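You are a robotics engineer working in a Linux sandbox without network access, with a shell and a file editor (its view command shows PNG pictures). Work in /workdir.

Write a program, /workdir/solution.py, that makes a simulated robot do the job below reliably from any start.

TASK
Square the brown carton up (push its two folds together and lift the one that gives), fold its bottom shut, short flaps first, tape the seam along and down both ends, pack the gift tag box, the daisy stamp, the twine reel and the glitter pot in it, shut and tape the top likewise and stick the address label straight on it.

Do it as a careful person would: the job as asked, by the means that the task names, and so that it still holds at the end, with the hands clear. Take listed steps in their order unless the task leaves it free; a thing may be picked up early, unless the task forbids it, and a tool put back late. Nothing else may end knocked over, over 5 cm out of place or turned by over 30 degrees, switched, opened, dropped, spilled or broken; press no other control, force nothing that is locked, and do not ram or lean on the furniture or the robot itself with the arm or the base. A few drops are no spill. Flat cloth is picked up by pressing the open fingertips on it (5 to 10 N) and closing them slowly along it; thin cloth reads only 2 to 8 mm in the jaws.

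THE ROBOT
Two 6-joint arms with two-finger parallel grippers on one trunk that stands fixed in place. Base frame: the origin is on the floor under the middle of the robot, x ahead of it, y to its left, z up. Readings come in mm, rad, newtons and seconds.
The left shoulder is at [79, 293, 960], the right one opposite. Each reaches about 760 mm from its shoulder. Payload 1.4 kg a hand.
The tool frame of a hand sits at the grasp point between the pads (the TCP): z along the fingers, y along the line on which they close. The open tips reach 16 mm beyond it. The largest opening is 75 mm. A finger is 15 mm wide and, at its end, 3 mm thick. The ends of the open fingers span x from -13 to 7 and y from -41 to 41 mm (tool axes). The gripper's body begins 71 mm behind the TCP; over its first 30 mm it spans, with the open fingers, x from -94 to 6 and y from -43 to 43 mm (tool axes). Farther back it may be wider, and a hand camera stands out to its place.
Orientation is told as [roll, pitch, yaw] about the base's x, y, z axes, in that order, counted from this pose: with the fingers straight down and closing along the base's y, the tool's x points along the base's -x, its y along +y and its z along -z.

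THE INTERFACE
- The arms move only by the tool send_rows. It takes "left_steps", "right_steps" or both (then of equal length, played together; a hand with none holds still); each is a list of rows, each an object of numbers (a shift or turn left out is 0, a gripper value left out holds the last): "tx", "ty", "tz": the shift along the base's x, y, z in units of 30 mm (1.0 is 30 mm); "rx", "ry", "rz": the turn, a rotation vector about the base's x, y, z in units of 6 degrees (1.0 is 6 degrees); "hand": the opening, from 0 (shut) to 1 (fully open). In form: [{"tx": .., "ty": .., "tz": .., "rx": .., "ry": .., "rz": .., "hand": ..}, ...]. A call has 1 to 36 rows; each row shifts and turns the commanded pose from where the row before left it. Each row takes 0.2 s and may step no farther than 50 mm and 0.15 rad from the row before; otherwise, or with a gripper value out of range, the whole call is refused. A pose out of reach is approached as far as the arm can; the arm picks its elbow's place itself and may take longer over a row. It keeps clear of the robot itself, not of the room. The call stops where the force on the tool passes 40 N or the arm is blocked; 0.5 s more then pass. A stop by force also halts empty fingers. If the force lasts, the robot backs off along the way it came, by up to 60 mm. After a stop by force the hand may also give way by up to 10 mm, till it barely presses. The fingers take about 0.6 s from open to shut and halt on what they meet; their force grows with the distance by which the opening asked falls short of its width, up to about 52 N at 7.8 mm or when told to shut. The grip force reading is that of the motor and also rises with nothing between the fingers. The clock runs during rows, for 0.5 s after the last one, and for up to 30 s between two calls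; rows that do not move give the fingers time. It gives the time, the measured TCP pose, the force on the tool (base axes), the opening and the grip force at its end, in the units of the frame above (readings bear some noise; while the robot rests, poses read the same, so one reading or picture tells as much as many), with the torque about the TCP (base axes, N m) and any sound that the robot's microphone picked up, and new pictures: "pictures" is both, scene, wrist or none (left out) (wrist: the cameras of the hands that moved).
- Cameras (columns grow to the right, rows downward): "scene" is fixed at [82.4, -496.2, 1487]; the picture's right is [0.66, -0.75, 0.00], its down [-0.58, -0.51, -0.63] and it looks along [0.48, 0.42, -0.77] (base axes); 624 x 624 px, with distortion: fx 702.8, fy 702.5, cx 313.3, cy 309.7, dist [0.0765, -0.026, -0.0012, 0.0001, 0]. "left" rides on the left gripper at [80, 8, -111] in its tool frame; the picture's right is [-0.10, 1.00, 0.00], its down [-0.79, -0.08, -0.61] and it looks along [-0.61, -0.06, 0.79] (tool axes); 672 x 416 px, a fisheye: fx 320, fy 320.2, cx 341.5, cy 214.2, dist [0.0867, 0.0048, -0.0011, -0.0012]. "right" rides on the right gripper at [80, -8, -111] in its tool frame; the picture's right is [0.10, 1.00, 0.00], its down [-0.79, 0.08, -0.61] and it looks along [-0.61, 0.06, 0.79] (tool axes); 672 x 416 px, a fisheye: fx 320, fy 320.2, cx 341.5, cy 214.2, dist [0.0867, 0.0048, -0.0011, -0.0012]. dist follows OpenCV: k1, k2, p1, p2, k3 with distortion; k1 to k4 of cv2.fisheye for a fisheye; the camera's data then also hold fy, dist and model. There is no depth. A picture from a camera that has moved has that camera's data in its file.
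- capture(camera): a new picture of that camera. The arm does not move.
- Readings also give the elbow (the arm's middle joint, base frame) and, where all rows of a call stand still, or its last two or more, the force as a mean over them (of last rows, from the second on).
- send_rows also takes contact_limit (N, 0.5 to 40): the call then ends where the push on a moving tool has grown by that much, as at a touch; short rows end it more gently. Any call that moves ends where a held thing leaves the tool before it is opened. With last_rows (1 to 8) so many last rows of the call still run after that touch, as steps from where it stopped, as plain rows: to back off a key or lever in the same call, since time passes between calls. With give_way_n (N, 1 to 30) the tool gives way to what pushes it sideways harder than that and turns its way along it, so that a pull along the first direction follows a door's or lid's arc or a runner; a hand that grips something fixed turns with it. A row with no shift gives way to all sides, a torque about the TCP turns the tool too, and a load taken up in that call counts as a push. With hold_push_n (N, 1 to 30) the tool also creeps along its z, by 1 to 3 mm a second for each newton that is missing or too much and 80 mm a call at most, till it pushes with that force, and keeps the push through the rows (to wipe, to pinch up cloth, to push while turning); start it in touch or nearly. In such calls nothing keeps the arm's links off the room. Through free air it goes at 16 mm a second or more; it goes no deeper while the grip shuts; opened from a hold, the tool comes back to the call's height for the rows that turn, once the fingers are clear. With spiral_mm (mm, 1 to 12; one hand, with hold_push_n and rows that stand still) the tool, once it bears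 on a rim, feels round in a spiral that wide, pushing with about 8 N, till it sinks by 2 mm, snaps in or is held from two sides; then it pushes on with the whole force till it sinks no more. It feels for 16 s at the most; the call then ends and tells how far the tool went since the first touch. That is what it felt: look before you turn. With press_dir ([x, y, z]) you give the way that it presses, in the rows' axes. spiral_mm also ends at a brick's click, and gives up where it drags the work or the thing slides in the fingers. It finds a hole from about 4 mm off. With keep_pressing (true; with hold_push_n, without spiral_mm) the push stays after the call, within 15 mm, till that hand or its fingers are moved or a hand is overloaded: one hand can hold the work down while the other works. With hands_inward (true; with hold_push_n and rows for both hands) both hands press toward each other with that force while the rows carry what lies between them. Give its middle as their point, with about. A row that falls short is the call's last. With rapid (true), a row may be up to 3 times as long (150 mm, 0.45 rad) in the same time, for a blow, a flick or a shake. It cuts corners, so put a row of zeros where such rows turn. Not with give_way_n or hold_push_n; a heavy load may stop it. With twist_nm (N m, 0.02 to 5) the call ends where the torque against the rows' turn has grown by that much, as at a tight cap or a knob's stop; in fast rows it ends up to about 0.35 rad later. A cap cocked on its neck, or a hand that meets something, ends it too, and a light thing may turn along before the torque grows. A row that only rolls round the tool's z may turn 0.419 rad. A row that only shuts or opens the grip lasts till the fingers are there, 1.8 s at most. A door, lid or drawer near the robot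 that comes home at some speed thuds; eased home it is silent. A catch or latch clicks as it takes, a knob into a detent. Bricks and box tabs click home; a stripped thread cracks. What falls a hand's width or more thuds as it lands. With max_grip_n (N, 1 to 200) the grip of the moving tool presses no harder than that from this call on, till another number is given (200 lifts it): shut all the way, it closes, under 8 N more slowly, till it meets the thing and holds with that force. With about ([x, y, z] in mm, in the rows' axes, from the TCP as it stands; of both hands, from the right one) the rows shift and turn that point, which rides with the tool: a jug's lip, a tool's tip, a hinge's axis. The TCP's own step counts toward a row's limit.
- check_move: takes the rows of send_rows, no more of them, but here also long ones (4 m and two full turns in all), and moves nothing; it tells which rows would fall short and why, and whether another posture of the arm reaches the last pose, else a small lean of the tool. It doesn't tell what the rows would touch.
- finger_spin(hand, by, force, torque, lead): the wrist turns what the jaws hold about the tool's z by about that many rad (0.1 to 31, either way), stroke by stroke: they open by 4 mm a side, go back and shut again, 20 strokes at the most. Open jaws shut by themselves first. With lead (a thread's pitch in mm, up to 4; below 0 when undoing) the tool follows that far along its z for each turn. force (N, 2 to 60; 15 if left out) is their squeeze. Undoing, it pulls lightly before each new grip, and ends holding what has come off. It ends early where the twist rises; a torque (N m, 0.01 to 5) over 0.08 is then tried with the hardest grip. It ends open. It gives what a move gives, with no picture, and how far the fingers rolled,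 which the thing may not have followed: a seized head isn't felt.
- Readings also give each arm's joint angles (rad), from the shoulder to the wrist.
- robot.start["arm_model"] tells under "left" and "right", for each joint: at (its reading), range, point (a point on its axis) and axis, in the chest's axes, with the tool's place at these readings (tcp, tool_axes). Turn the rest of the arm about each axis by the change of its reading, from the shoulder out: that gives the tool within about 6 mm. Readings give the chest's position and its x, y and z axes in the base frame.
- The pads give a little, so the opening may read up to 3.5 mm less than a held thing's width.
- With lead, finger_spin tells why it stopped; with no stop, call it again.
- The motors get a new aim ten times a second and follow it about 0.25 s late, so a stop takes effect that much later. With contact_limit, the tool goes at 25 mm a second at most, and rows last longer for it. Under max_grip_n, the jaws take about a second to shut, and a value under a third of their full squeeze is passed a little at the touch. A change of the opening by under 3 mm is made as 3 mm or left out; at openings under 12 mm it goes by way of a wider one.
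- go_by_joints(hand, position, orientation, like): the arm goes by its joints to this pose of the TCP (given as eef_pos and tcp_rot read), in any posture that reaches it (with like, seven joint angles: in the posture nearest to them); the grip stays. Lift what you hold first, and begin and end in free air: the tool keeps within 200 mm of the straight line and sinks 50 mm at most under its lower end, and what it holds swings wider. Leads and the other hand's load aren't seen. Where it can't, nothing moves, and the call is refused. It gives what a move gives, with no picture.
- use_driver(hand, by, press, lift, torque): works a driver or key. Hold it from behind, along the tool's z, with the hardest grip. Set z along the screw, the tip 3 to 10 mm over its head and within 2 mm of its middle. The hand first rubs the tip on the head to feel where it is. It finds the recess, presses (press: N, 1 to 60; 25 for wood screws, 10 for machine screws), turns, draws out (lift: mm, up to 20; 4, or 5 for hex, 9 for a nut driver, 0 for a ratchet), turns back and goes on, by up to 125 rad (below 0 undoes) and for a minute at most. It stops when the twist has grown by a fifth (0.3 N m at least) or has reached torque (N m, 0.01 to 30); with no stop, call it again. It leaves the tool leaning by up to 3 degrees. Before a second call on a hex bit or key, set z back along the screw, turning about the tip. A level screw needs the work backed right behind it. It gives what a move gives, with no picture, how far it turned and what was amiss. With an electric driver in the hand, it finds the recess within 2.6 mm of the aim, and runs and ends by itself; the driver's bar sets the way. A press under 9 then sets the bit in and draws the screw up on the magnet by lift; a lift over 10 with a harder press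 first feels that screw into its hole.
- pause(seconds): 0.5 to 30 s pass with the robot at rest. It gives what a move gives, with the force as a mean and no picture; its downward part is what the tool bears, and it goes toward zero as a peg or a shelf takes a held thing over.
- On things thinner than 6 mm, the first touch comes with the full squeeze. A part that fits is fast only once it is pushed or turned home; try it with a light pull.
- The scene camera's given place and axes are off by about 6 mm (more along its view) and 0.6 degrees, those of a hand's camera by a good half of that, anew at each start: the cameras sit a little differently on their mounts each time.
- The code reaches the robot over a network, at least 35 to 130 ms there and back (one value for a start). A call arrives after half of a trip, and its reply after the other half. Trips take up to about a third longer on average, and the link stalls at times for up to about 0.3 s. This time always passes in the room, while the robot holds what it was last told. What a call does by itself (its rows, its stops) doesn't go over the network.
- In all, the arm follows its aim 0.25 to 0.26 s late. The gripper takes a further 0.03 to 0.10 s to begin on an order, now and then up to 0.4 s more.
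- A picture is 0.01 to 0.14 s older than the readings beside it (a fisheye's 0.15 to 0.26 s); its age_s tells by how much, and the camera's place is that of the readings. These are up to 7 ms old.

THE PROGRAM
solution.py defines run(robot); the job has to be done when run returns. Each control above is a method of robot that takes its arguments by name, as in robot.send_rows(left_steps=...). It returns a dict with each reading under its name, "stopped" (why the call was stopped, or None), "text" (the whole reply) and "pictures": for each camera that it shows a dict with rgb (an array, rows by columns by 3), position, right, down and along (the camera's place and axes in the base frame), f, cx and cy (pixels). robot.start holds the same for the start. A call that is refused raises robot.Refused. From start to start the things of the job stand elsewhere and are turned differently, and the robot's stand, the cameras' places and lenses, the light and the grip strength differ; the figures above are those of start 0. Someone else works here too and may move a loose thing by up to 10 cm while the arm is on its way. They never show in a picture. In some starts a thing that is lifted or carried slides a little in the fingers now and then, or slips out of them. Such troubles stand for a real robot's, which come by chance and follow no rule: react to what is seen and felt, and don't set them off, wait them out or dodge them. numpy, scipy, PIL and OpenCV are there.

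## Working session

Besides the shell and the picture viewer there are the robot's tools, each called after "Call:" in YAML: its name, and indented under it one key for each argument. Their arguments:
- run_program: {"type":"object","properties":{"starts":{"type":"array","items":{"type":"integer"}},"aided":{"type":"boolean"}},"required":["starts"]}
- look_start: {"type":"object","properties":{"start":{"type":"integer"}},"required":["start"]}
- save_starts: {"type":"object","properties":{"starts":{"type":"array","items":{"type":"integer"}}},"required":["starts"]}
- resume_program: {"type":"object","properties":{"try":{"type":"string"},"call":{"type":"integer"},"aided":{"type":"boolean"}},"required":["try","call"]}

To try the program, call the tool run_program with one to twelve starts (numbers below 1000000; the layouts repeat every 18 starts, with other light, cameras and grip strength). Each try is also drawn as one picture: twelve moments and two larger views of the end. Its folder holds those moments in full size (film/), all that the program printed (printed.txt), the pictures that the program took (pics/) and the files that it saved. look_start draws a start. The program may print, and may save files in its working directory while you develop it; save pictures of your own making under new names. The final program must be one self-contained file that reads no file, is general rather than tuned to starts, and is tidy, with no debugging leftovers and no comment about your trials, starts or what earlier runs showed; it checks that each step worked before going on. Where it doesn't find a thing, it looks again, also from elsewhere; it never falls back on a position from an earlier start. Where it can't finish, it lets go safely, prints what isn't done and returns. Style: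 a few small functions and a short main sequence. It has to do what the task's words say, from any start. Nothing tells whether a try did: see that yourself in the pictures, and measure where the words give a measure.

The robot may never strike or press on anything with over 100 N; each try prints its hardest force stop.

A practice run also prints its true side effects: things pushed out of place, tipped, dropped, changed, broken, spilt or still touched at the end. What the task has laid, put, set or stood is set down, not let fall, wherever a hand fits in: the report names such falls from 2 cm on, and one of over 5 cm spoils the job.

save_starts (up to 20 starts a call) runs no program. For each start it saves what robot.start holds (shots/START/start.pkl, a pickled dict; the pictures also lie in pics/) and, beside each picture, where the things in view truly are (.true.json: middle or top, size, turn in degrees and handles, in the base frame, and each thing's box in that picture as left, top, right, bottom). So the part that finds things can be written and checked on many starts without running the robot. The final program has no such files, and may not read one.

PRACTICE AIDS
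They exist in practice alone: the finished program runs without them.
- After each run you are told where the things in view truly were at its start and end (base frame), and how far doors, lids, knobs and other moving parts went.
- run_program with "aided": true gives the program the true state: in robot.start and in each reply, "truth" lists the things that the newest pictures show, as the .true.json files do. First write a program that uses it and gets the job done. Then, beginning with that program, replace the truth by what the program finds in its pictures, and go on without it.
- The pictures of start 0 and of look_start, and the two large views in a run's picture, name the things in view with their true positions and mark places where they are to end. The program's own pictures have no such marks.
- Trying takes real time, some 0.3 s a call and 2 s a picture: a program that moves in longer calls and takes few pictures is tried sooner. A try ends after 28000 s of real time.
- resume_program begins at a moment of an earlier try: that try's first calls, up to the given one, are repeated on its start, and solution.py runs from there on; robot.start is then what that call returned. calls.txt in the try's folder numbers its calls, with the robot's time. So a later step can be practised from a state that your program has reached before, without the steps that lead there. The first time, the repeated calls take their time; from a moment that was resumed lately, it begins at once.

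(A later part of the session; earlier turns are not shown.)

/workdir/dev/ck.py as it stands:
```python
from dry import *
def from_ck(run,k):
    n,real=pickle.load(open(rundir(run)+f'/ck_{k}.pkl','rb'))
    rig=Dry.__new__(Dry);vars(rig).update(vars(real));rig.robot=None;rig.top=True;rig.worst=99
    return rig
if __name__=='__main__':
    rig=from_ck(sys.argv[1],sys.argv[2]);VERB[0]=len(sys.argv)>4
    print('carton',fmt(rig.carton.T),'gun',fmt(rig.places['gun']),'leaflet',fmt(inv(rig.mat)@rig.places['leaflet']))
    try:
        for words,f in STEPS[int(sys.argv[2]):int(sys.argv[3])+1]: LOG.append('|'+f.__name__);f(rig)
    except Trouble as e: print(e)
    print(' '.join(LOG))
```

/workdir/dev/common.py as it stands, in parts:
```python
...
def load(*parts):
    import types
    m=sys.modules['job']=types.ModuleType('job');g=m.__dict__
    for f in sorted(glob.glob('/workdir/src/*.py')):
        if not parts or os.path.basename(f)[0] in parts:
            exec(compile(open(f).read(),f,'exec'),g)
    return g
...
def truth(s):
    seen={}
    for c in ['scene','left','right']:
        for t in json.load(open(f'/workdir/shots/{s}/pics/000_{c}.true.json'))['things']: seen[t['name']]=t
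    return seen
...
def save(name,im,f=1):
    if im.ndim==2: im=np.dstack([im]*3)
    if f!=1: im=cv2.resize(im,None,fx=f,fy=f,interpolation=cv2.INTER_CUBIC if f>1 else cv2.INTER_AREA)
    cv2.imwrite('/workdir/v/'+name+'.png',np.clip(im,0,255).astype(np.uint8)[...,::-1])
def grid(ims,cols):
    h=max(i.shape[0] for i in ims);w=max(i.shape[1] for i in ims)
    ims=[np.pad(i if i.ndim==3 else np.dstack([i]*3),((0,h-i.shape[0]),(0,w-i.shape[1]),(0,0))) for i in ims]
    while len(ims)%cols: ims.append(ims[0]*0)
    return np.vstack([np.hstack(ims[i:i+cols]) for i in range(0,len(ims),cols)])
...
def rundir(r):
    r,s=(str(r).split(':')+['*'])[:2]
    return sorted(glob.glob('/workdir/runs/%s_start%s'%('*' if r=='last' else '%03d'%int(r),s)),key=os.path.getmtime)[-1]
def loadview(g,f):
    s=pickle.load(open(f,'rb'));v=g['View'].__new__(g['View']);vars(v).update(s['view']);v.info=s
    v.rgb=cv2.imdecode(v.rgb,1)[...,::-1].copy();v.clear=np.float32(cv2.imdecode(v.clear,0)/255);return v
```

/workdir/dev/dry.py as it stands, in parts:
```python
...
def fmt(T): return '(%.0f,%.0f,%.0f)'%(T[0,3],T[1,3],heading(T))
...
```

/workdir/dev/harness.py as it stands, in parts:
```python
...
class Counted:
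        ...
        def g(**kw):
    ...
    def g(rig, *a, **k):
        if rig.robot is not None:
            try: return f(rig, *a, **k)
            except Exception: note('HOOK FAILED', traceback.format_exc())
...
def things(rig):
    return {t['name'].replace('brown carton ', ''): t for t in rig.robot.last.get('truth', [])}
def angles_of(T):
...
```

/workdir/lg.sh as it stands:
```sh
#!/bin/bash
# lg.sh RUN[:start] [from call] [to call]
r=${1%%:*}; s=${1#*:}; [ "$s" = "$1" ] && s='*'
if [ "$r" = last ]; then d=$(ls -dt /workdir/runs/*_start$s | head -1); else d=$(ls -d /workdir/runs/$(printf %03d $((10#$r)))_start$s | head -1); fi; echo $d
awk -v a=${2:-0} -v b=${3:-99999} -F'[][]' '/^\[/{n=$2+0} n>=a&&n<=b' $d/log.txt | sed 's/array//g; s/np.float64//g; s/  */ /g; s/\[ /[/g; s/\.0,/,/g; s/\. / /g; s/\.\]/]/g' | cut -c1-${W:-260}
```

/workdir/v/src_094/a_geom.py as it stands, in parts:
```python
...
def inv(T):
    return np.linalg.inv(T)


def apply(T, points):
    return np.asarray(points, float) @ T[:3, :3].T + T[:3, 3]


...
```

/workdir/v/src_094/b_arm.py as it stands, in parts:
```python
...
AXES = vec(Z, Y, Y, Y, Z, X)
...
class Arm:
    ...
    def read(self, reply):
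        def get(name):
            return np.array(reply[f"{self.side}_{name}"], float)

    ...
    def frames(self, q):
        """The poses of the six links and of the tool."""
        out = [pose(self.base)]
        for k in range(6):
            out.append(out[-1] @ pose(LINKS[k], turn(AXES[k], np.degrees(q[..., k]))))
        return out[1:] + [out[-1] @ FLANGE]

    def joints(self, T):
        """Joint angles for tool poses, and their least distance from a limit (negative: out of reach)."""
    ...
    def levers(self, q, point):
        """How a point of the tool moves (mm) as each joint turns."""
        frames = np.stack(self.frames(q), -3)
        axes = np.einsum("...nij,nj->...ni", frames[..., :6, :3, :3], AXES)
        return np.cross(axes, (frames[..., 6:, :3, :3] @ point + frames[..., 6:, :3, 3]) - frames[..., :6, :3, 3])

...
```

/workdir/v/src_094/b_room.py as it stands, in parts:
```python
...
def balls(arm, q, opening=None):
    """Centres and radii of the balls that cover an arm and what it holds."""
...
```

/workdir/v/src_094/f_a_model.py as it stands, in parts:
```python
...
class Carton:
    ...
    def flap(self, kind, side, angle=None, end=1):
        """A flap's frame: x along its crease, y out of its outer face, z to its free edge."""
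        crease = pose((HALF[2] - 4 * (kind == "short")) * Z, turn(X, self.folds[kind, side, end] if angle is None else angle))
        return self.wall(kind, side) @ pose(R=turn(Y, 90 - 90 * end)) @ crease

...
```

View /workdir/runs/095_start3/film.png

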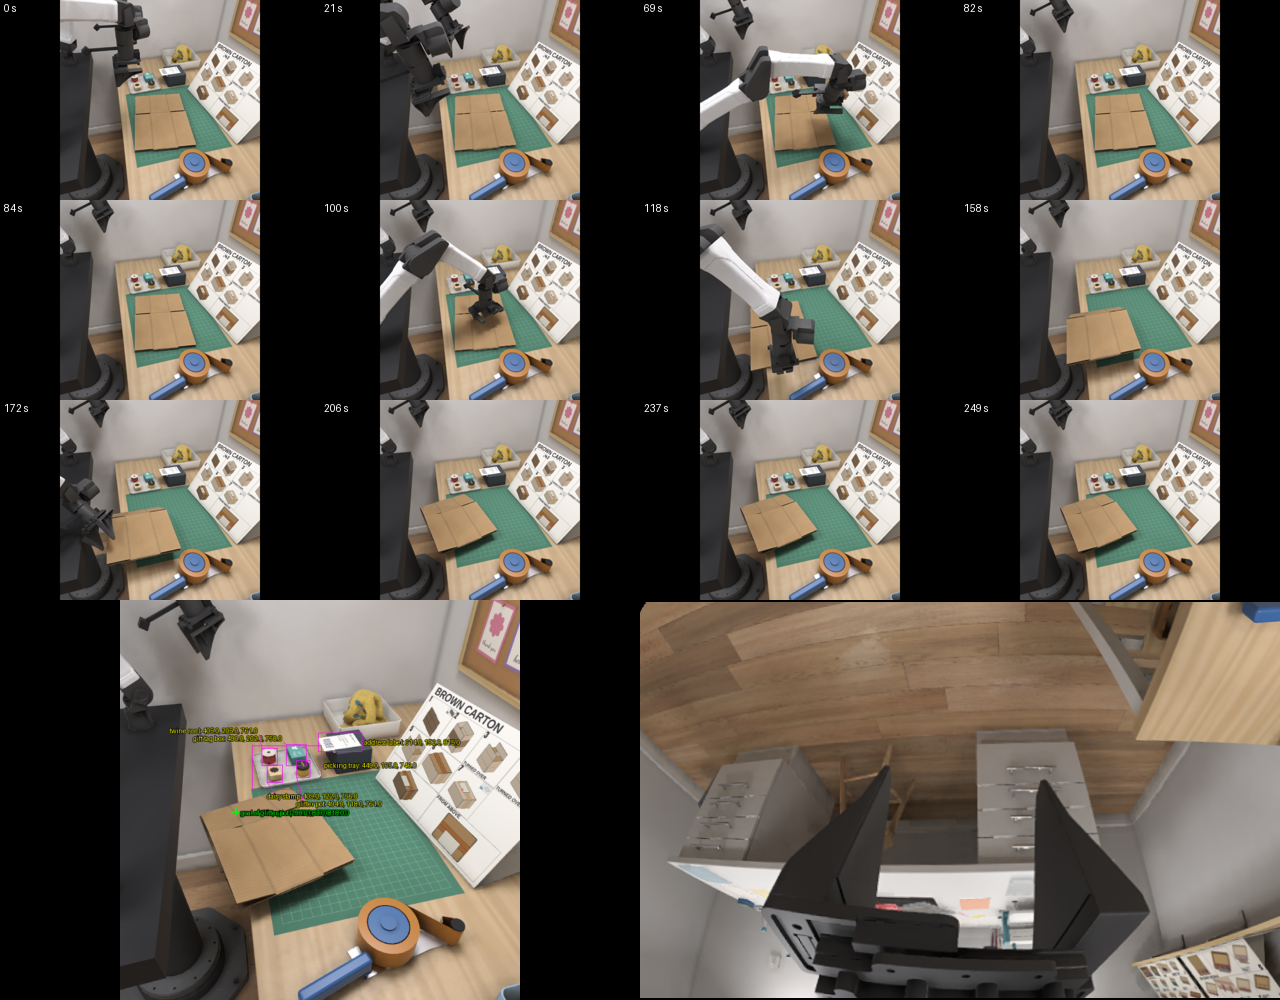

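```bash
cd /workdir/dev; cat > tr.py <<'E'
from common import *
def truths(run):
    out={}
    with open(rundir(run)+'/truth.pkl','rb') as f:
        try:
            while 1: n,t,T=pickle.load(f); out[n]=T
        except EOFError: return out
if __name__=='__main__':
    T=truths(sys.argv[1])
    for n in sys.argv[2].split(','):
        print(n,'; '.join('%s %s y%.0f t%.0f %s'%(t['name'].replace('brown carton','C'),np.round(t['centre']).astype(int),t.get('yaw',0),t.get('tilt',0),'%.0f'%t['now'] if 'now' in t else '') for t in T[int(n)] if (sys.argv[3] if len(sys.argv)>3 else 'carton') in t['name']))
E
python3 tr.py 95:3 111,112,113; python3 tr.py 95:2 93,94,95;  grep "^11[0-5] " ../runs/095_start3/trace.txt | cut -c1-250; cat > t62.py <<'E'
from ck import *
for run in sys.argv[1:]:
    rig=from_ck(run,3)
    v=[loadview(g,f) for f in sorted(glob.glob(rundir(run)+'/v_*carton.pkl'))]
    import dry
    def spy(rig,plans,*a):
        if rig.top:
            for arm,p in plans.items():
                print(run,arm.side,'grip in flap',apply(inv(rig.carton.flap('long',1)),p[2][:3,3]).round(),'\n',p[[2,5,8,9,11],:3,3].round(),'\n z',p[[2,8,11],:3,2].round(2), 'x',p[[2,8,11],:3,0].round(2))
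    old=g['pinch'];g['pinch']=lambda *a:(spy(*a),old(*a))
    g['stand'](rig);g['pinch']=old
    print(fmt(rig.carton.T))
E
python3 t62.py 95:3 95:2 95:1
```

```text
110 t=175.5 send_rows [('right_steps', 8)] stand/stand_up/pinch stopped=None R [287.2, -326.8, 872.2] F[0.2, -1.5, -5.0] w60.3 
111 t=177.5 send_rows [('right_steps', 5)] stand/stand_up/pinch/grip stopped=None R [292.6, -325.6, 878.3] F[0.4, 0.1, -0.2] w3.0 
112 t=183.0 send_rows [('right_steps', 24)] stand/stand_up stopped=None R [406.4, -210.3, 1006.9] F[-2.6, -4.2, 0.3] w2.7 
113 t=185.8 send_rows [('right_steps', 11)] stand/stand_up stopped=None R [456.7, -188.9, 996.0] F[-6.6, -5.0, 11.9] w2.7 
114 t=186.6 send_rows [('right_steps', 1)] stand/stand_up/release stopped=None R [457.6, -189.0, 997.2] F[-2.9, -1.0, 11.7] w2.7 
115 t=188.0 send_rows [('right_steps', 3)] stand/stand_up/release/grip stopped=None R [456.7, -184.2, 986.3] F[-0.1, 0.5, 9.1] w45.0 
95:3 right grip in flap [40. 30. 30.] 
 [[ 297. -333.  866.]
 [ 345. -307.  965.]
 [ 410. -214.  991.]
 [ 410. -214.  979.]
 [ 469. -185.  960.]] 
 z [[ 0.61 -0.51 -0.61]
 [ 0.39 -0.36 -0.85]
 [ 0.28 -0.42 -0.86]] x [[-0.36 -0.86  0.35]
 [ 0.3  -0.82  0.49]
 [ 0.36 -0.79  0.5 ]]
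(383,-115,27)
95:2 right grip in flap [ 0. 30. 30.] 
 [[ 310. -203.  871.]
 [ 353. -205.  969.]
 [ 409. -143.  993.]
 [ 409. -143.  981.]
 [ 462. -114.  959.]] 
 z [[ 0.71  0.04 -0.71]
 [ 0.18  0.1  -0.98]
 [ 0.18  0.1  -0.98]] x [[ 0.06 -1.    0.  ]
 [ 0.49 -0.87  0.  ]
 [ 0.49 -0.87  0.  ]]
(397,-83,29)
95:1 right grip in flap [40. 30. 30.] 
 [[ 291. -328.  867.]
 [ 339. -301.  966.]
 [ 402. -198.  992.]
 [ 402. -198.  980.]
 [ 459. -165.  960.]] 
 z [[ 0.6  -0.52 -0.61]
 [ 0.41 -0.34 -0.85]
 [ 0.3  -0.4  -0.86]] x [[-0.38 -0.86  0.35]
 [ 0.34 -0.8   0.49]
 [ 0.4  -0.77  0.5 ]]
(370,-101,30)Traceback (most recent call last):
  File "/workdir/dev/tr.py", line 11, in <module>
    print(n,'; '.join('%s %s y%.0f t%.0f %s'%(t['name'].replace('brown carton','C'),np.round(t['centre']).astype(int),t.get('yaw',0),t.get('tilt',0),'%.0f'%t['now'] if 'now' in t else '') for t in T[int(n)] if (sys.argv[3] if len(sys.argv)>3 else 'carton') in t['name']))
            ~~~~~~~~~^^^^^^^^^^^^^^^^^^^^^^^^^^^^^^^^^^^^^^^^^^^^^^^^^^^^^^^^^^^^^^^^^^^^^^^^^^^^^^^^^^^^^^^^^^^^^^^^^^^^^^^^^^^^^^^^^^^^^^^^^^^^^^^^^^^^^^^^^^^^^^^^^^^^^^^^^^^^^^^^^^^^^^^^^^^^^^^^^^^^^^^^^^^^^^^^^^^^^^^^^^^^^^^^^^^^^^^^^^^^^^^^^^^^^^^^^^^^^^^^^^^^^^^^^
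  File "/workdir/dev/tr.py", line 11, in <genexpr>
    print(n,'; '.join('%s %s y%.0f t%.0f %s'%(t['name'].replace('brown carton','C'),np.round(t['centre']).astype(int),t.get('yaw',0),t.get('tilt',0),'%.0f'%t['now'] if 'now' in t else '') for t in T[int(n)] if (sys.argv[3] if len(sys.argv)>3 else 'carton') in t['name']))
                                                                                             ~^^^^^^^^^^
KeyError: 'centre'
Traceback (most recent call last):
  File "/workdir/dev/tr.py", line 11, in <module>
    print(n,'; '.join('%s %s y%.0f t%.0f %s'%(t['name'].replace('brown carton','C'),np.round(t['centre']).astype(int),t.get('yaw',0),t.get('tilt',0),'%.0f'%t['now'] if 'now' in t else '') for t in T[int(n)] if (sys.argv[3] if len(sys.argv)>3 else 'carton') in t['name']))
            ~~~~~~~~~^^^^^^^^^^^^^^^^^^^^^^^^^^^^^^^^^^^^^^^^^^^^^^^^^^^^^^^^^^^^^^^^^^^^^^^^^^^^^^^^^^^^^^^^^^^^^^^^^^^^^^^^^^^^^^^^^^^^^^^^^^^^^^^^^^^^^^^^^^^^^^^^^^^^^^^^^^^^^^^^^^^^^^^^^^^^^^^^^^^^^^^^^^^^^^^^^^^^^^^^^^^^^^^^^^^^^^^^^^^^^^^^^^^^^^^^^^^^^^^^^^^^^^^^^
  File "/workdir/dev/tr.py", line 11, in <genexpr>
    print(n,'; '.join('%s %s y%.0f t%.0f %s'%(t['name'].replace('brown carton','C'),np.round(t['centre']).astype(int),t.get('yaw',0),t.get('tilt',0),'%.0f'%t['now'] if 'now' in t else '') for t in T[int(n)] if (sys.argv[3] if len(sys.argv)>3 else 'carton') in t['name']))
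                                                                                             ~^^^^^^^^^^
KeyError: 'centre'
```

```bash
cd /workdir/dev; sed -i "s/for t in T\[int(n)\] if (/for t in T[int(n)] if 'centre' in t and (/" tr.py; cat > t62.py <<'E'
from ck import *
import re
for d in sorted(glob.glob('/workdir/runs/09[345]_*')):
    run=d[-1000:].split('/')[-1].replace('_start',':')
    if not os.path.exists(d+'/ck_4.pkl'): continue
    rig=from_ck(run,3)
    log=open(d+'/log.txt').read();L=[l for l in log.split('\n') if 'raised' in l or 'stood' in l][-2:]
    if not L: continue
    n=int(L[1][1:].split(']')[0]);F=[l for l in open(d+'/trace.txt') if l.startswith('%d '%n)][0].split('F[')[1].split(']')[0]
    def spy(rig,plans,*a):
        if rig.top:
            for arm,p in plans.items():
                G=inv(rig.carton.flap('long',1))@p[2]
                print(run,arm.side[0],'along %.0f first %.0f yaw %.0f'%(G[0,3],np.degrees(np.arctan2(G[1,3],G[2,3])),np.degrees(np.arcsin(G[0,2]))),'dip %.0f'%np.degrees(np.arcsin(-p[2][2,2])),p[2][:3,3].round(),*[re.sub(' +',' ',l.split(']',2)[-1])[6:] for l in L],'F',F)
    old=g['pinch'];g['pinch']=lambda *a:(spy(*a),old(*a))
    try: g['stand'](rig)
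    except Trouble as e: print(run,e)
    g['pinch']=old
E
python3 t62.py
```

```text
Traceback (most recent call last):
  File "/workdir/dev/t62.py", line 9, in <module>
    n=int(L[1][1:].split(']')[0]);F=[l for l in open(d+'/trace.txt') if l.startswith('%d '%n)][0].split('F[')[1].split(']')[0]
                                    ~~~~~~~~~~~~~~~~~~~~~~~~~~~~~~~~~~~~~~~~~~~~~~~~~~~~~~~~~~~~~~~~~~~~~~~~~^^^
IndexError: list index out of range
```

```bash
cd /workdir/dev; sed -i "s/\[0\].split('F\[')\[1\].split('\]')\[0\]/[0].split('F[')[-1].split(']')[0][:20]/" t62.py; python3 t62.py
```

```text
093:0 r along -0 first 34 yaw 0 dip 35 [ 355. -259.  865.]  77 lw38 raised  83 bb8 rb-4 lw36 stood F 97 t=161.0 capture [
093:16 l along -40 first 44 yaw 50 dip 27 [ 331. -269.  873.]  85 bb-2 lw25 raised  86 lw25 stood F 98 t=161.0 capture [
093:17 l along -40 first 34 yaw 50 dip 22 [ 344. -266.  866.]  86 bb-3 lw37 raised  92 bb3 lw32 stood F 100 t=161.2 capture 
093:3 r along 0 first 41 yaw 10 dip 44 [ 295. -275.  867.]  79 lw29 raised  85 bb10 rb-7 lw27 stood F 138 t=212.1 capture 
094:0 r along -0 first 35 yaw -0 dip 35 [ 362. -256.  868.]  69 bb-9 lw37 raised [-0.4 0.5 0.8]  90 bb14 rb-9 lw37 stood [ -5.9 -0.2 -11.1] F -1.9, -0.5, 5.1
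094:11 l along -40 first 35 yaw 50 dip 22 [ 332. -305.  865.]  77 bb90 rb90 lw90 raised [ 4.6 -2.2 6.9]  90 bb90 rb90 bt3 lw90 stood [-2.7 -7.2 -3. ] F -3.1, 5.9, 2.0
094:16 l along -40 first 45 yaw 50 dip 27 [ 333. -272.  871.]  66 bb-11 lw27 raised [-2.7 6.1 -2.1]  88 bb-2 lw22 stood [-11.6 8. -26.8] F 1.9, -2.7, 5.3
095:0 r along 0 first 35 yaw 0 dip 35 [ 355. -258.  865.]  67 bb-10 lw36 raised [-2.6 -0.3 -1.6]  88 bb13 rb-8 lw36 stood [ -7.3 -1.4 -16.5] F -2.8, -1.9, 4.3
095:1 r along 40 first 45 yaw 30 dip 38 [ 291. -328.  867.]  54 bb-21 lw26 raised [-4.1 -1.1 -3.9]  77 bb-9 lw8 stood [ -0.8 10.3 -27.9] F -3.9, -4.4, 10.4
095:10 r along 0 first 45 yaw 10 dip 44 [ 296. -277.  876.]  76 bb90 lb90 fb90 bt-2 lw87 raised [ 4.9 -3. 2.1]  90 bb90 lb90 fb90 bt9 lw87 stood [-4.9 -8.8 -7.5] F -2.0, 6.6, 3.3
095:11 l along -40 first 45 yaw 50 dip 27 [ 325. -313.  871.]  76 bb90 lb90 bt-2 lw88 raised [ 2.2 -2.8 6.4]  90 bb90 lb90 bt9 lw88 stood [-5.5 -8.9 -4. ] F -1.7, 6.0, 3.6
095:16 l along -40 first 45 yaw 50 dip 27 [ 333. -273.  870.]  76 bb90 rb90 lw88 raised [ 3.1 -3.2 7.9]  90 bb90 rb90 bt9 lw88 stood [-5.3 -9.7 -3.2] F -3.9, 6.8, 3.2
095:2 r along 0 first 45 yaw -0 dip 45 [ 310. -203.  871.]  68 bb-9 lw32 raised [-1.3 0.6 1.2]  90 bb14 rb-10 lw29 stood [ -5.4 -1.5 -13.2] F -4.1, -1.1, 6.3
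095:3 r along 40 first 45 yaw 30 dip 38 [ 297. -333.  866.]  56 bb-18 lw25 raised [-6.5 3. -9.3]  75 bb-12 lw6 stood [ 1.2 12.5 -31.8] F -6.6, -5.0, 11.9
095:6 l along -40 first 35 yaw 40 dip 26 [ 339. -218.  864.]  76 bb90 rb90 lw89 raised [ 3.3 -1. 6. ]  90 bb90 rb90 bt3 lw89 stood [-3. -4.6 -3.6] F -3.6, 6.2, 2.6
095:9 l along -40 first 45 yaw 30 dip 38 [ 321. -186.  819.]   F 1.1, -3.6, 6.4
```

```bash
cd /workdir; for s in 8 15 9 10; do W=170 ./lg.sh 95:$s 60 125 | grep -v "fit\|CHECKP\|find \|approach\|pinched\|plan r" | awk '/open the carton/{f=1} f{print} /stand it/{exit}' | head -32; grep "passed its limit" runs/095_start$s/trace.txt | head -1 | cut -c1-330; done
```

```text
[65] ===== open the carton
[66] located [409.2 -207.5 745.9] shear -86.9 moved [18.7 0.4] err [-1.8 5.1 -0.2] 0.7 tilt 0 flaps [0 0 0 0] 
[66] rehearsed trial [0] 1.7
[66] plan left 94.4 1.7 erect/open_up/plan_opening
[66] strength 19.0 23.0
[75] [407 -124 742] -89.0 0 open [-4.4 18.9 12.5] [2.4 -14.7 -0.7] 371.8
[76] [407 -124 742] -89.0 0 lw4 open [-3.7 25.5 10.7] [-0.2 -24.3 -0.8] 373.6
[77] [408 -125 742] -90.0 0 lw25 open [-1 22 11.5] [-0.3 -20.7 3.6] 365.2
[78] [408 -125 742] -90.0 0 lw46 open [3.6 5.3 1.8] [-0.3 -5.7 -0.4] 342.0
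[79] STOPPED stopped in row 15 (left hand): the force on the tool passed its limit at 40 N (the readings are from after the stop); the commanded pose is now the measured 
[79] TROUBLE a hand was stopped: stopped in row 15 (left hand): the force on the tool passed its limit at 40 N (the readings are from after the stop); the commanded pose 
[80] [406 -179 744] -89.0 1 lw92 trouble
[88] TROUBLE the carton is not to be seen as it should stand persist/erect/locate/expect
[89] [432 -92 742] -95.0 0 trouble
[97] TROUBLE the carton is not to be seen as it should stand persist/erect/locate/expect
[98] [432 -92 742] -95.0 0 trouble
[104] GAVE UP open the carton
79 t=116.3 send_rows [('left_steps', 15), ('right_steps', 15)] erect/open_up/advance stopped=stopped in row 15 (left hand): the force on the tool passed its limit at 40 N (the readings are from after the stop); the commanded pose is now the measured one L [398.3, -65.6, 763.2] F[-0.1, -0.1, 0.5] w0.0 R [413.3, -289.0, 901.4] F[1
[65] ===== open the carton
[66] located [536 -223.1 746.4] shear -86.6 moved [20.4 7.6] err [-2.8 4.9 -0.3] -0.6 tilt 0 flaps [0 0 0 0] 
[66] rehearsed trial [1] 1.0
[76] [529 -152 742] -82.0 0 r [-3.4 -1.3 -6.5] [0.2 -0.3 -14.1]
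[79] [529 -152 742] -82.0 0 r [-19.2 -0.7 -9.8] [-2.4 -0.3 -16.4]
[82] [504 -151 742] -84.0 0 r [-8.7 1.3 -6.8] [-3.5 0.2 -15.6]
[85] [487 -149 742] -86.0 0 r [-6.7 1.6 -6.8] [-2.7 0.5 -16.2]
[88] [478 -147 742] -86.0 0 r [-16 1.9 -7.8] [-3.4 1.1 -15.5]
[90] located [417.8 -215.7 749.4] shear -84.3 moved [47 2.1] err [-6.9 3.6 -0.2] 0.0 tilt 0 flaps [0 0 0 0] 
[90] plan left 98.0 3.0 erect/open_up/plan_opening
[90] strength 23.0 22.0
[100] [418 -135 742] -88.0 0 open [-1.4 18 11 ] [-2.1 -13.9 3.2] 371.8
[101] [418 -135 742] -87.0 0 lw2 open [-2.5 24.5 11.8] [-0.3 -21.7 -0.1] 373.3
[102] [419 -137 742] -87.0 0 lw22 open [-2.9 23.3 11 ] [-1.4 -23 3.5] 365.4
[103] [419 -137 742] -87.0 0 lw43 open [7.4 2 0.7] [-3.6 -7.7 0.7] 344.3
[104] STOPPED stopped in row 15 (left hand): the force on the tool passed its limit at 40 N (the readings are from after the stop); the commanded pose is now the measured
[104] TROUBLE a hand was stopped: stopped in row 15 (left hand): the force on the tool passed its limit at 40 N (the readings are from after the stop); the commanded pose
[105] [428 -172 744] -88.0 0 lw81 trouble
[113] TROUBLE the carton is not to be seen as it should stand persist/erect/locate/expect
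[114] [453 -106 742] -90.0 0 trouble
[122] TROUBLE the carton is not to be seen as it should stand persist/erect/locate/expect
[123] [453 -106 742] -90.0 0 trouble
104 t=163.7 send_rows [('left_steps', 15), ('right_steps', 15)] erect/open_up/advance stopped=stopped in row 15 (left hand): the force on the tool passed its limit at 40 N (the readings are from after the stop); the commanded pose is now the measured one L [423.7, -59.4, 762.3] F[-0.3, 0.0, -0.1] w0.0 R [442.8, -308.2, 903.9] F[
[66] ===== open the carton
[67] located [412.4 -152.4 748.9] shear -84.6 moved [9.7 20.7] flaps [0 0 0 0] 
[67] rehearsed trial [1] 2.2
[77] r [-2.7 -2.3 -5 ] [0.1 -0.1 -14.4]
[80] r [-5.9 -10.6 -6.5] [-0.2 -1.8 -16.7]
[83] r [-5.5 -18.4 -7 ] [-0.3 -3.7 -15.3]
[86] r [-5.4 -16.3 -7 ] [-0.2 -4.3 -14.6]
[89] r [-5 -16.4 -7 ] [-0.2 -4.2 -14.6]
[93] located [385.5 -201.7 752.1] shear -82.3 moved [19.1 7.7] flaps [0 0 0 0] 
[93] plan left 100.3 2.3 erect/open_up/plan_opening
[93] strength 23.0 29.0
[101] open [-1 19.2 13.7] [-1.4 -15.3 -2 ] 373.2
[102] lw4 open [-1 29.5 12.3] [-2.2 -25.5 -0.6] 373.4
[103] lw24 open [4.5 22.8 11.3] [-2.7 -20.6 3.9] 363.6
[104] lw47 open [6.4 5.4 3.8] [-0.2 -6.2 0.4] 341.4
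[105] STOPPED stopped in row 7 (left hand): the force on the tool passed its limit at 40 N (the readings are from after the stop); the commanded pose is now the measured 
[105] TROUBLE a hand was stopped: stopped in row 7 (left hand): the force on the tool passed its limit at 40 N (the readings are from after the stop); the commanded pose 
[106] lw55 trouble
[113] located [405.4 -162.1 765.4] shear -72.1 moved [46.3 1.1] flaps [0 0 0 0] 
[113] ===== stand it up
105 t=154.9 send_rows [('left_steps', 15), ('right_steps', 15)] erect/open_up/advance stopped=stopped in row 7 (left hand): the force on the tool passed its limit at 40 N (the readings are from after the stop); the commanded pose is now the measured one L [403.6, -28.1, 768.3] F[0.5, 0.3, 0.2] w0.0 R [371.9, -331.6, 885.0] F[1.8
[63] ===== open the carton
[64] located [305.8 -164.2 746.5] shear -86.5 moved [20.9 3.1] err [-4.3 -6.7 -0.2] 0.1 tilt 0 flaps [0 0 0 0] 
[64] rehearsed trial [1] 2.3
[69] [306 -81 742] -87.0 0 r [0.1 -1.4 -3.4] [0 0 -12]
[72] [307 -82 742] -87.0 0 r [20 -8 -5.9] [2.9 -1.7 -15.7]
[75] [336 -95 742] -88.0 0 r [16.1 -4.8 -5.5] [2.9 -1.7 -15.7]
[78] [359 -104 742] -89.0 0 r [18.5 -6 -5.2] [3 -1.7 -15.7]
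[81] [385 -115 742] -90.0 0 r [16.8 -5 -4.8] [2.9 -1.7 -15.7]
[83] located [383.6 -200.3 746.1] shear -86.7 moved [17.8 0.9] err [-4.2 -5.7 -0.2] 0.1 tilt 0 flaps [0 0 0 0] 
[83] plan left 99.0 2.4 erect/open_up/plan_opening
[83] strength 22.0 26.0
[92] [392 -105 743] -92.0 1 open [-2 16.3 9 ] [-1.3 -14.2 -0.8] 369.9
[93] [392 -105 745] -93.0 0 open [-4.6 29.9 10.6] [-0.2 -25.2 -0.9] 372.2
[94] [393 -104 759] -92.0 8 open [-1.4 23.6 10.2] [-0.7 -22.7 0.8] 369.8
[95] [391 -105 744] -93.0 0 open [-1.7 27.1 9.2] [-1.7 -22.2 1.9] 372.6
[96] [392 -104 758] -92.0 8 open [-0.5 23.5 10.8] [-1.2 -22.5 1 ] 369.5
[97] [390 -105 744] -93.0 0 open [-2.3 28.2 9.6] [-0.5 -22.1 1.7] 372.4
[98] [392 -104 758] -92.0 8 open [-0.2 22.3 11 ] [0.6 -21 0.3] 369.8
[99] [390 -106 742] -93.0 0 open [3.6 -2.4 -2.8] [-1.7 0 2.6] 383.2
[100] TROUBLE the carton's folds did not give persist/erect/open_up/expect
[101] [390 -106 742] -93.0 0 trouble
[108] located [382.7 -188.9 746.2] shear -86.6 moved [11.5 2.1] err [-3.3 -6.4 -0.2] -0.0 tilt 0 flaps [0 0 0 0] 
[108] rehearsed trial [0] 0.6
[108] plan left 98.3 0.6 erect/open_up/plan_opening
[108] strength 22.0 26.0
[116] [391 -95 742] -94.0 0 open [-2.8 18.5 11.1] [3.8 -14.4 -2.5] 369.5
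[117] [391 -95 742] -93.0 0 lw5 open [0.5 27.5 9.7] [-2.1 -25.1 -0.1] 370.5
[118] [392 -96 742] -93.0 0 lw25 open [-0.1 22.8 10.1] [-1.9 -20.7 3.7] 361.0
[119] [392 -97 742] -93.0 0 lw47 open [5.2 5.7 0.5] [-0.2 -6.2 0.7] 339.0
[120] [388 -161 748] -93.0 3 lw103 open [0.6 1.1 0.7] [-7 -1.7 -1 ] 236.7
[121] [387 -162 746] -93.0 2 lw41 open [-0.8 1.4 1.8] [-1.7 1.7 1.2] 385.5
[123] located [379.3 -225.8 794.3] shear -46.8 moved [6.2 0.2] err [-4.5 -7.9 -0.2] -0.2 tilt 0 flaps [0 0 0 0] lw40
544 t=1082.4 send_rows [('right_steps', 2)] pack_goods/pack/pick/move stopped=stopped in row 2 (right hand): the force on the tool passed its limit at 42 N (the readings are from after the stop); the commanded pose is now the measured one R [232.6, -1.2, 798.5] F[-0.2, -0.7, 2.2] w68.5 stops so far: 1, the hardest at 42 N | stop
```

```bash
cd /workdir/dev; cat > t63.py <<'E'
from common import *
g=load();globals().update({k:v for k,v in g.items() if k[:2]!='__'})
ims=[]
for a in ('95:8/80','95:15/105','95:9/106'):
    r,n=a.split('/');v=loadview(g,glob.glob(rundir(r)+'/v_%04d_*.pkl'%int(n))[0])
    n,rig=pickle.load(open(rundir(r)+'/ck_2.pkl','rb'))
    now,q,w=v.info['arms']['left'];c,rad=balls(rig.left,rig.left.joints(now)[0],0)
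    z=c[:,2]-rad-740;print(a,np.degrees(q),now[:3,3],'z',now[:3,2],'x',now[:3,0],'low',[(int(k),round(z[k])) for k in np.argsort(z)[:40] if k>31 or k in(0,1)], np.linalg.svd(np.c_[rig.left.levers(q,np.zeros(3))/300,[f[:3,:3]@a for f,a in zip(rig.left.frames(q),AXES)]])[1])
    ims.append(cv2.resize(v.rgb[60:560,0:500],(500,500)))
save('a',grid(ims,3))
E
python3 t63.py; grep "^7[5-9] " ../runs/095_start8/trace.txt | cut -c1-700 | tail -2
```

```text
95:8/80 [-34.09  49.39  20.52 -26.18 -30.93 -47.73] [397.51 -62.13 753.04] z [ 0.22 -0.75 -0.62] x [-0.97 -0.09 -0.23] low [(1, 0), (0, 2), (40, 23), (37, 31), (34, 39), (39, 46), (48, 47), (36, 54), (42, 59), (33, 62)] [2.84 2.12 1.08 0.69 0.59 0.33]
95:15/105 [-30.71  53.    14.39 -22.98 -35.51 -48.7 ] [415.44 -53.38 753.63] z [ 0.19 -0.78 -0.6 ] x [-0.98 -0.12 -0.15] low [(1, 1), (0, 2), (40, 20), (37, 26), (34, 31), (39, 44), (36, 49), (48, 52), (42, 54), (33, 55)] [2.84 2.14 1.09 0.71 0.58 0.32]
95:9/106 [-31.23  45.32  15.71  -5.33 -30.41 -29.68] [404.73 -19.28 757.54] z [ 0.14 -0.63 -0.76] x [-0.96  0.1  -0.26] low [(1, 3), (0, 5), (40, 44), (37, 53), (39, 62), (34, 62), (48, 67), (36, 70), (38, 79), (33, 79)] [2.8  2.04 1.11 0.68 0.65 0.32]
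78 t=112.5 send_rows [('left_steps', 17), ('right_steps', 17)] erect/open_up/advance stopped=None L [402.5, -18.1, 763.3] F[3.6, 5.3, 1.8] w0.0 R [412.8, -338.8, 859.7] F[-0.3, -5.7, -0.4] w0.0 
79 t=116.3 send_rows [('left_steps', 15), ('right_steps', 15)] erect/open_up/advance stopped=stopped in row 15 (left hand): the force on the tool passed its limit at 40 N (the readings are from after the stop); the commanded pose is now the measured one L [398.3, -65.6, 763.2] F[-0.1, -0.1, 0.5] w0.0 R [413.3, -289.0, 901.4] F[1.3, -0.5, 0.5] w0.0 stops so far: 1, the hardest at 40 N | stopped in row 15 (left hand): the force on the tool passed its limit at 40 N (the readings are from after the stop); the commanded pose is now the measured one
```

View /workdir/v/a.png

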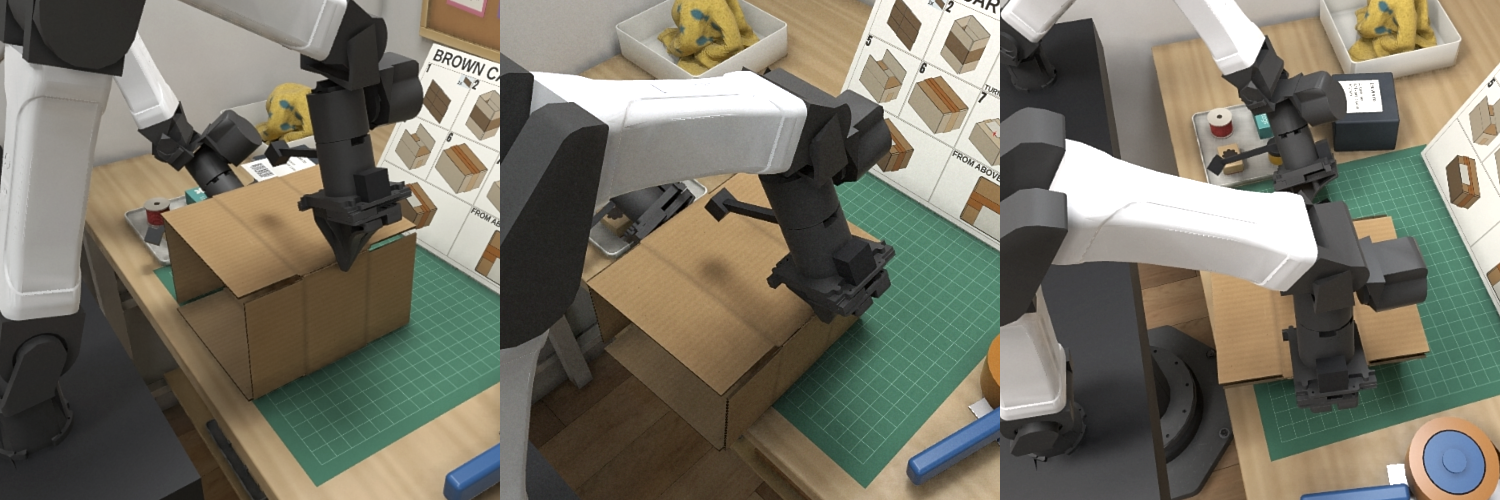

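```bash
cd /workdir; for s in 6 2 3 8 15 9; do echo -n "$s: "; grep "open_up/advance" runs/095_start$s/trace.txt | tail -5 | sed 's/.* L \[\([^]]*\)\] F\[\([^]]*\)\].*/[\1|\2]/' | tr '\n' ' '; echo; done; for s in 0 2; do W=200 ./lg.sh 95:$s 250 340 | grep -v "CHECKP\|find \|pinched\| [lr] \[" | awk '/long flaps/{f=1} f{print}' | tail -32 | grep -v "plan" | head -24; done
```

```text
6: [384.9, 37.0, 755.9|-6.6, 25.9, 11.7] [385.0, 36.7, 755.7|-6.8, 24.5, 10.1] [385.3, 39.8, 754.9|0.9, 5.3, 0.6] [391.4, -17.1, 755.6|-1.6, 2.8, 3.0] [393.4, -18.8, 758.2|-1.2, 0.2, 0.6] 
2: [376.1, 85.9, 760.5|-3.0, 29.7, 13.2] [383.7, 84.0, 760.2|-1.5, 24.1, 11.4] [378.5, 88.9, 760.0|4.2, 5.4, -2.2] [369.7, 30.6, 762.8|1.7, 3.9, 1.8] [370.6, 28.0, 764.6|0.6, 0.1, 0.7] 
3: [364.8, 0.7, 760.6|-2.9, 28.1, 12.2] [365.1, 0.9, 760.0|-3.2, 24.1, 12.3] [366.2, 4.0, 759.1|3.0, 2.6, -1.3] [361.2, -50.9, 762.6|-2.2, 3.5, 1.6] [363.3, -53.5, 766.1|-1.1, 1.6, 0.9] 
8: [400.7, -19.2, 763.0|-4.4, 18.9, 12.5] [402.0, -22.1, 764.6|-3.7, 25.5, 10.7] [402.2, -21.7, 764.1|-1.0, 22.0, 11.5] [402.5, -18.1, 763.3|3.6, 5.3, 1.8] [398.3, -65.6, 763.2|-0.1, -0.1, 0.5] 
15: [413.5, -30.3, 762.3|-1.4, 18.0, 11.0] [413.6, -32.6, 763.4|-2.5, 24.5, 11.8] [413.7, -33.3, 763.0|-2.9, 23.3, 11.0] [414.4, -29.6, 762.8|7.4, 2.0, 0.7] [423.7, -59.4, 762.3|-0.3, 0.0, -0.1] 
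9: [403.4, -20.2, 766.7|-1.0, 19.2, 13.7] [403.1, -23.6, 768.3|-1.0, 29.5, 12.3] [403.5, -23.0, 767.7|4.5, 22.8, 11.3] [404.7, -18.8, 767.6|6.4, 5.4, 3.8] [403.6, -28.1, 768.3|0.5, 0.3, 0.2] 
[329] GAVE UP fold the bottom's long flaps
[313] GAVE UP fold the bottom's long flaps
```

```bash
cd /workdir; for s in 0 2; do W=200 ./lg.sh 95:$s 200 340 | grep -v "CHECKP\|find \|pinched\| [lr] \[" | awk '/===== fold the bottom.s long/{f=1} f{print}' | grep -v "plan" | head -40 | tail -26; done; cd dev; DRAW=1 python3 sheet.py 95:2 trouble,bent 100,60,560,520 400 4
```

```text
[276] approach [0 0]
[281] [404 -165 866] -39.0 90 lb92 fb55 bb31 rb88 lw87 bent
[286] fit 18 205 3
[286] located [451.5 -120.1 867 ] shear -3.0 moved [0.9 0.3] err [-4.3 -12.6 1 ] 0.5 tilt 90 flaps [120 90 33 69] lb92 fb30 bb31 rb88 lw87
[289] fit 18 63 163
[289] fit 114 209 19
[289] approach [55.4 0.8]
[289] TROUBLE the carton was moved persist/fold_longs/fold_both_longs/press_long/approach/expect
[290] [458 -187 866] -38.0 90 bb30 lb91 fb30 rb88 lw88 trouble
[297] fit 18 61 165
[297] fit 114 209 19
[297] located [502.9 -141 867 ] shear -2.5 moved [55.4 0.7] err [-4.7 -12.6 1 ] 0.3 tilt 90 flaps [120 90 33 69] 
[303] fit 18 209 19
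[303] approach [0 0]
[305] fit 18 80 64
[305] fit 114 117 4
[305] approach [35.3 3.6]
[305] TROUBLE the carton was moved persist/fold_longs/fold_both_longs/press_long/approach/expect
[306] [456 -146 867] -42.0 90 fb31 bb30 rb88 lb91 lw88 trouble
[313] fit 18 101 134
[313] fit 114 194 26
[313] located [508.8 -96.4 867 ] shear -2.6 moved [45.1 3.8] err [-4.7 -12.5 1 ] 0.5 tilt 90 flaps [120 90 33 69] 
[316] fit 18 193 26
[316] approach [0.1 0 ]
[322] fit 18 61 74
[322] fit 114 121 1
[260] fit 18 207 7
[260] located [454.4 -118.6 867 ] shear -1.2 moved [0.3 0.9] err [2.8 3.5 1 ] -1.1 tilt 90 flaps [114 87 33 0] lb88 bb31 rb88 lw88
[267] fit 18 205 9
[267] approach [0 0.1]
[272] [399 -177 866] -42.0 90 lb88 fb55 bb30 rb87 lw88 bent
[278] fit 18 204 6
[278] located [454.6 -119.3 867 ] shear -0.9 moved [0.7 0.8] err [2.5 3.3 1 ] -0.8 tilt 90 flaps [114 87 33 57] lb88 fb30 bb30 rb87 lw88
[281] fit 18 198 19
[281] approach [0.3 0 ]
[283] fit 18 186 8
[283] approach [19.1 3 ]
[283] TROUBLE the carton was moved persist/fold_longs/fold_both_longs/press_long/approach/expect
[284] [395 -155 866] -45.0 90 fb31 bb30 rb87 lb88 lw88 trouble
[291] fit 18 239 29
[291] located [456.6 -93 867 ] shear -0.8 moved [26.4 3.4] err [2.5 1.7 1 ] -0.2 tilt 90 flaps [114 87 33 57] 
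[294] fit 18 238 29
[294] approach [0.2 0.1]
[297] fit 18 161 26
[297] approach [20.3 2.1]
[297] TROUBLE the carton was moved persist/fold_longs/fold_both_longs/press_long/approach/expect
[298] [395 -124 867] -48.0 90 fb31 bb30 rb87 lb88 lw88 trouble
[305] fit 18 194 24
[305] located [460 -63.2 867 ] shear -0.6 moved [30 3.6] err [3.8 2 1 ] -0.8 tilt 90 flaps [114 87 33 57] lw88
[306] TROUBLE the left hand cannot get at its work persist/fold_longs/fold_both_longs/press_long/sweep/adopt
[307] [397 -114 866] -49.0 90 lw88 trouble
[313] GAVE UP fold the bottom's long flaps
/workdir/runs/095_start2 7
```

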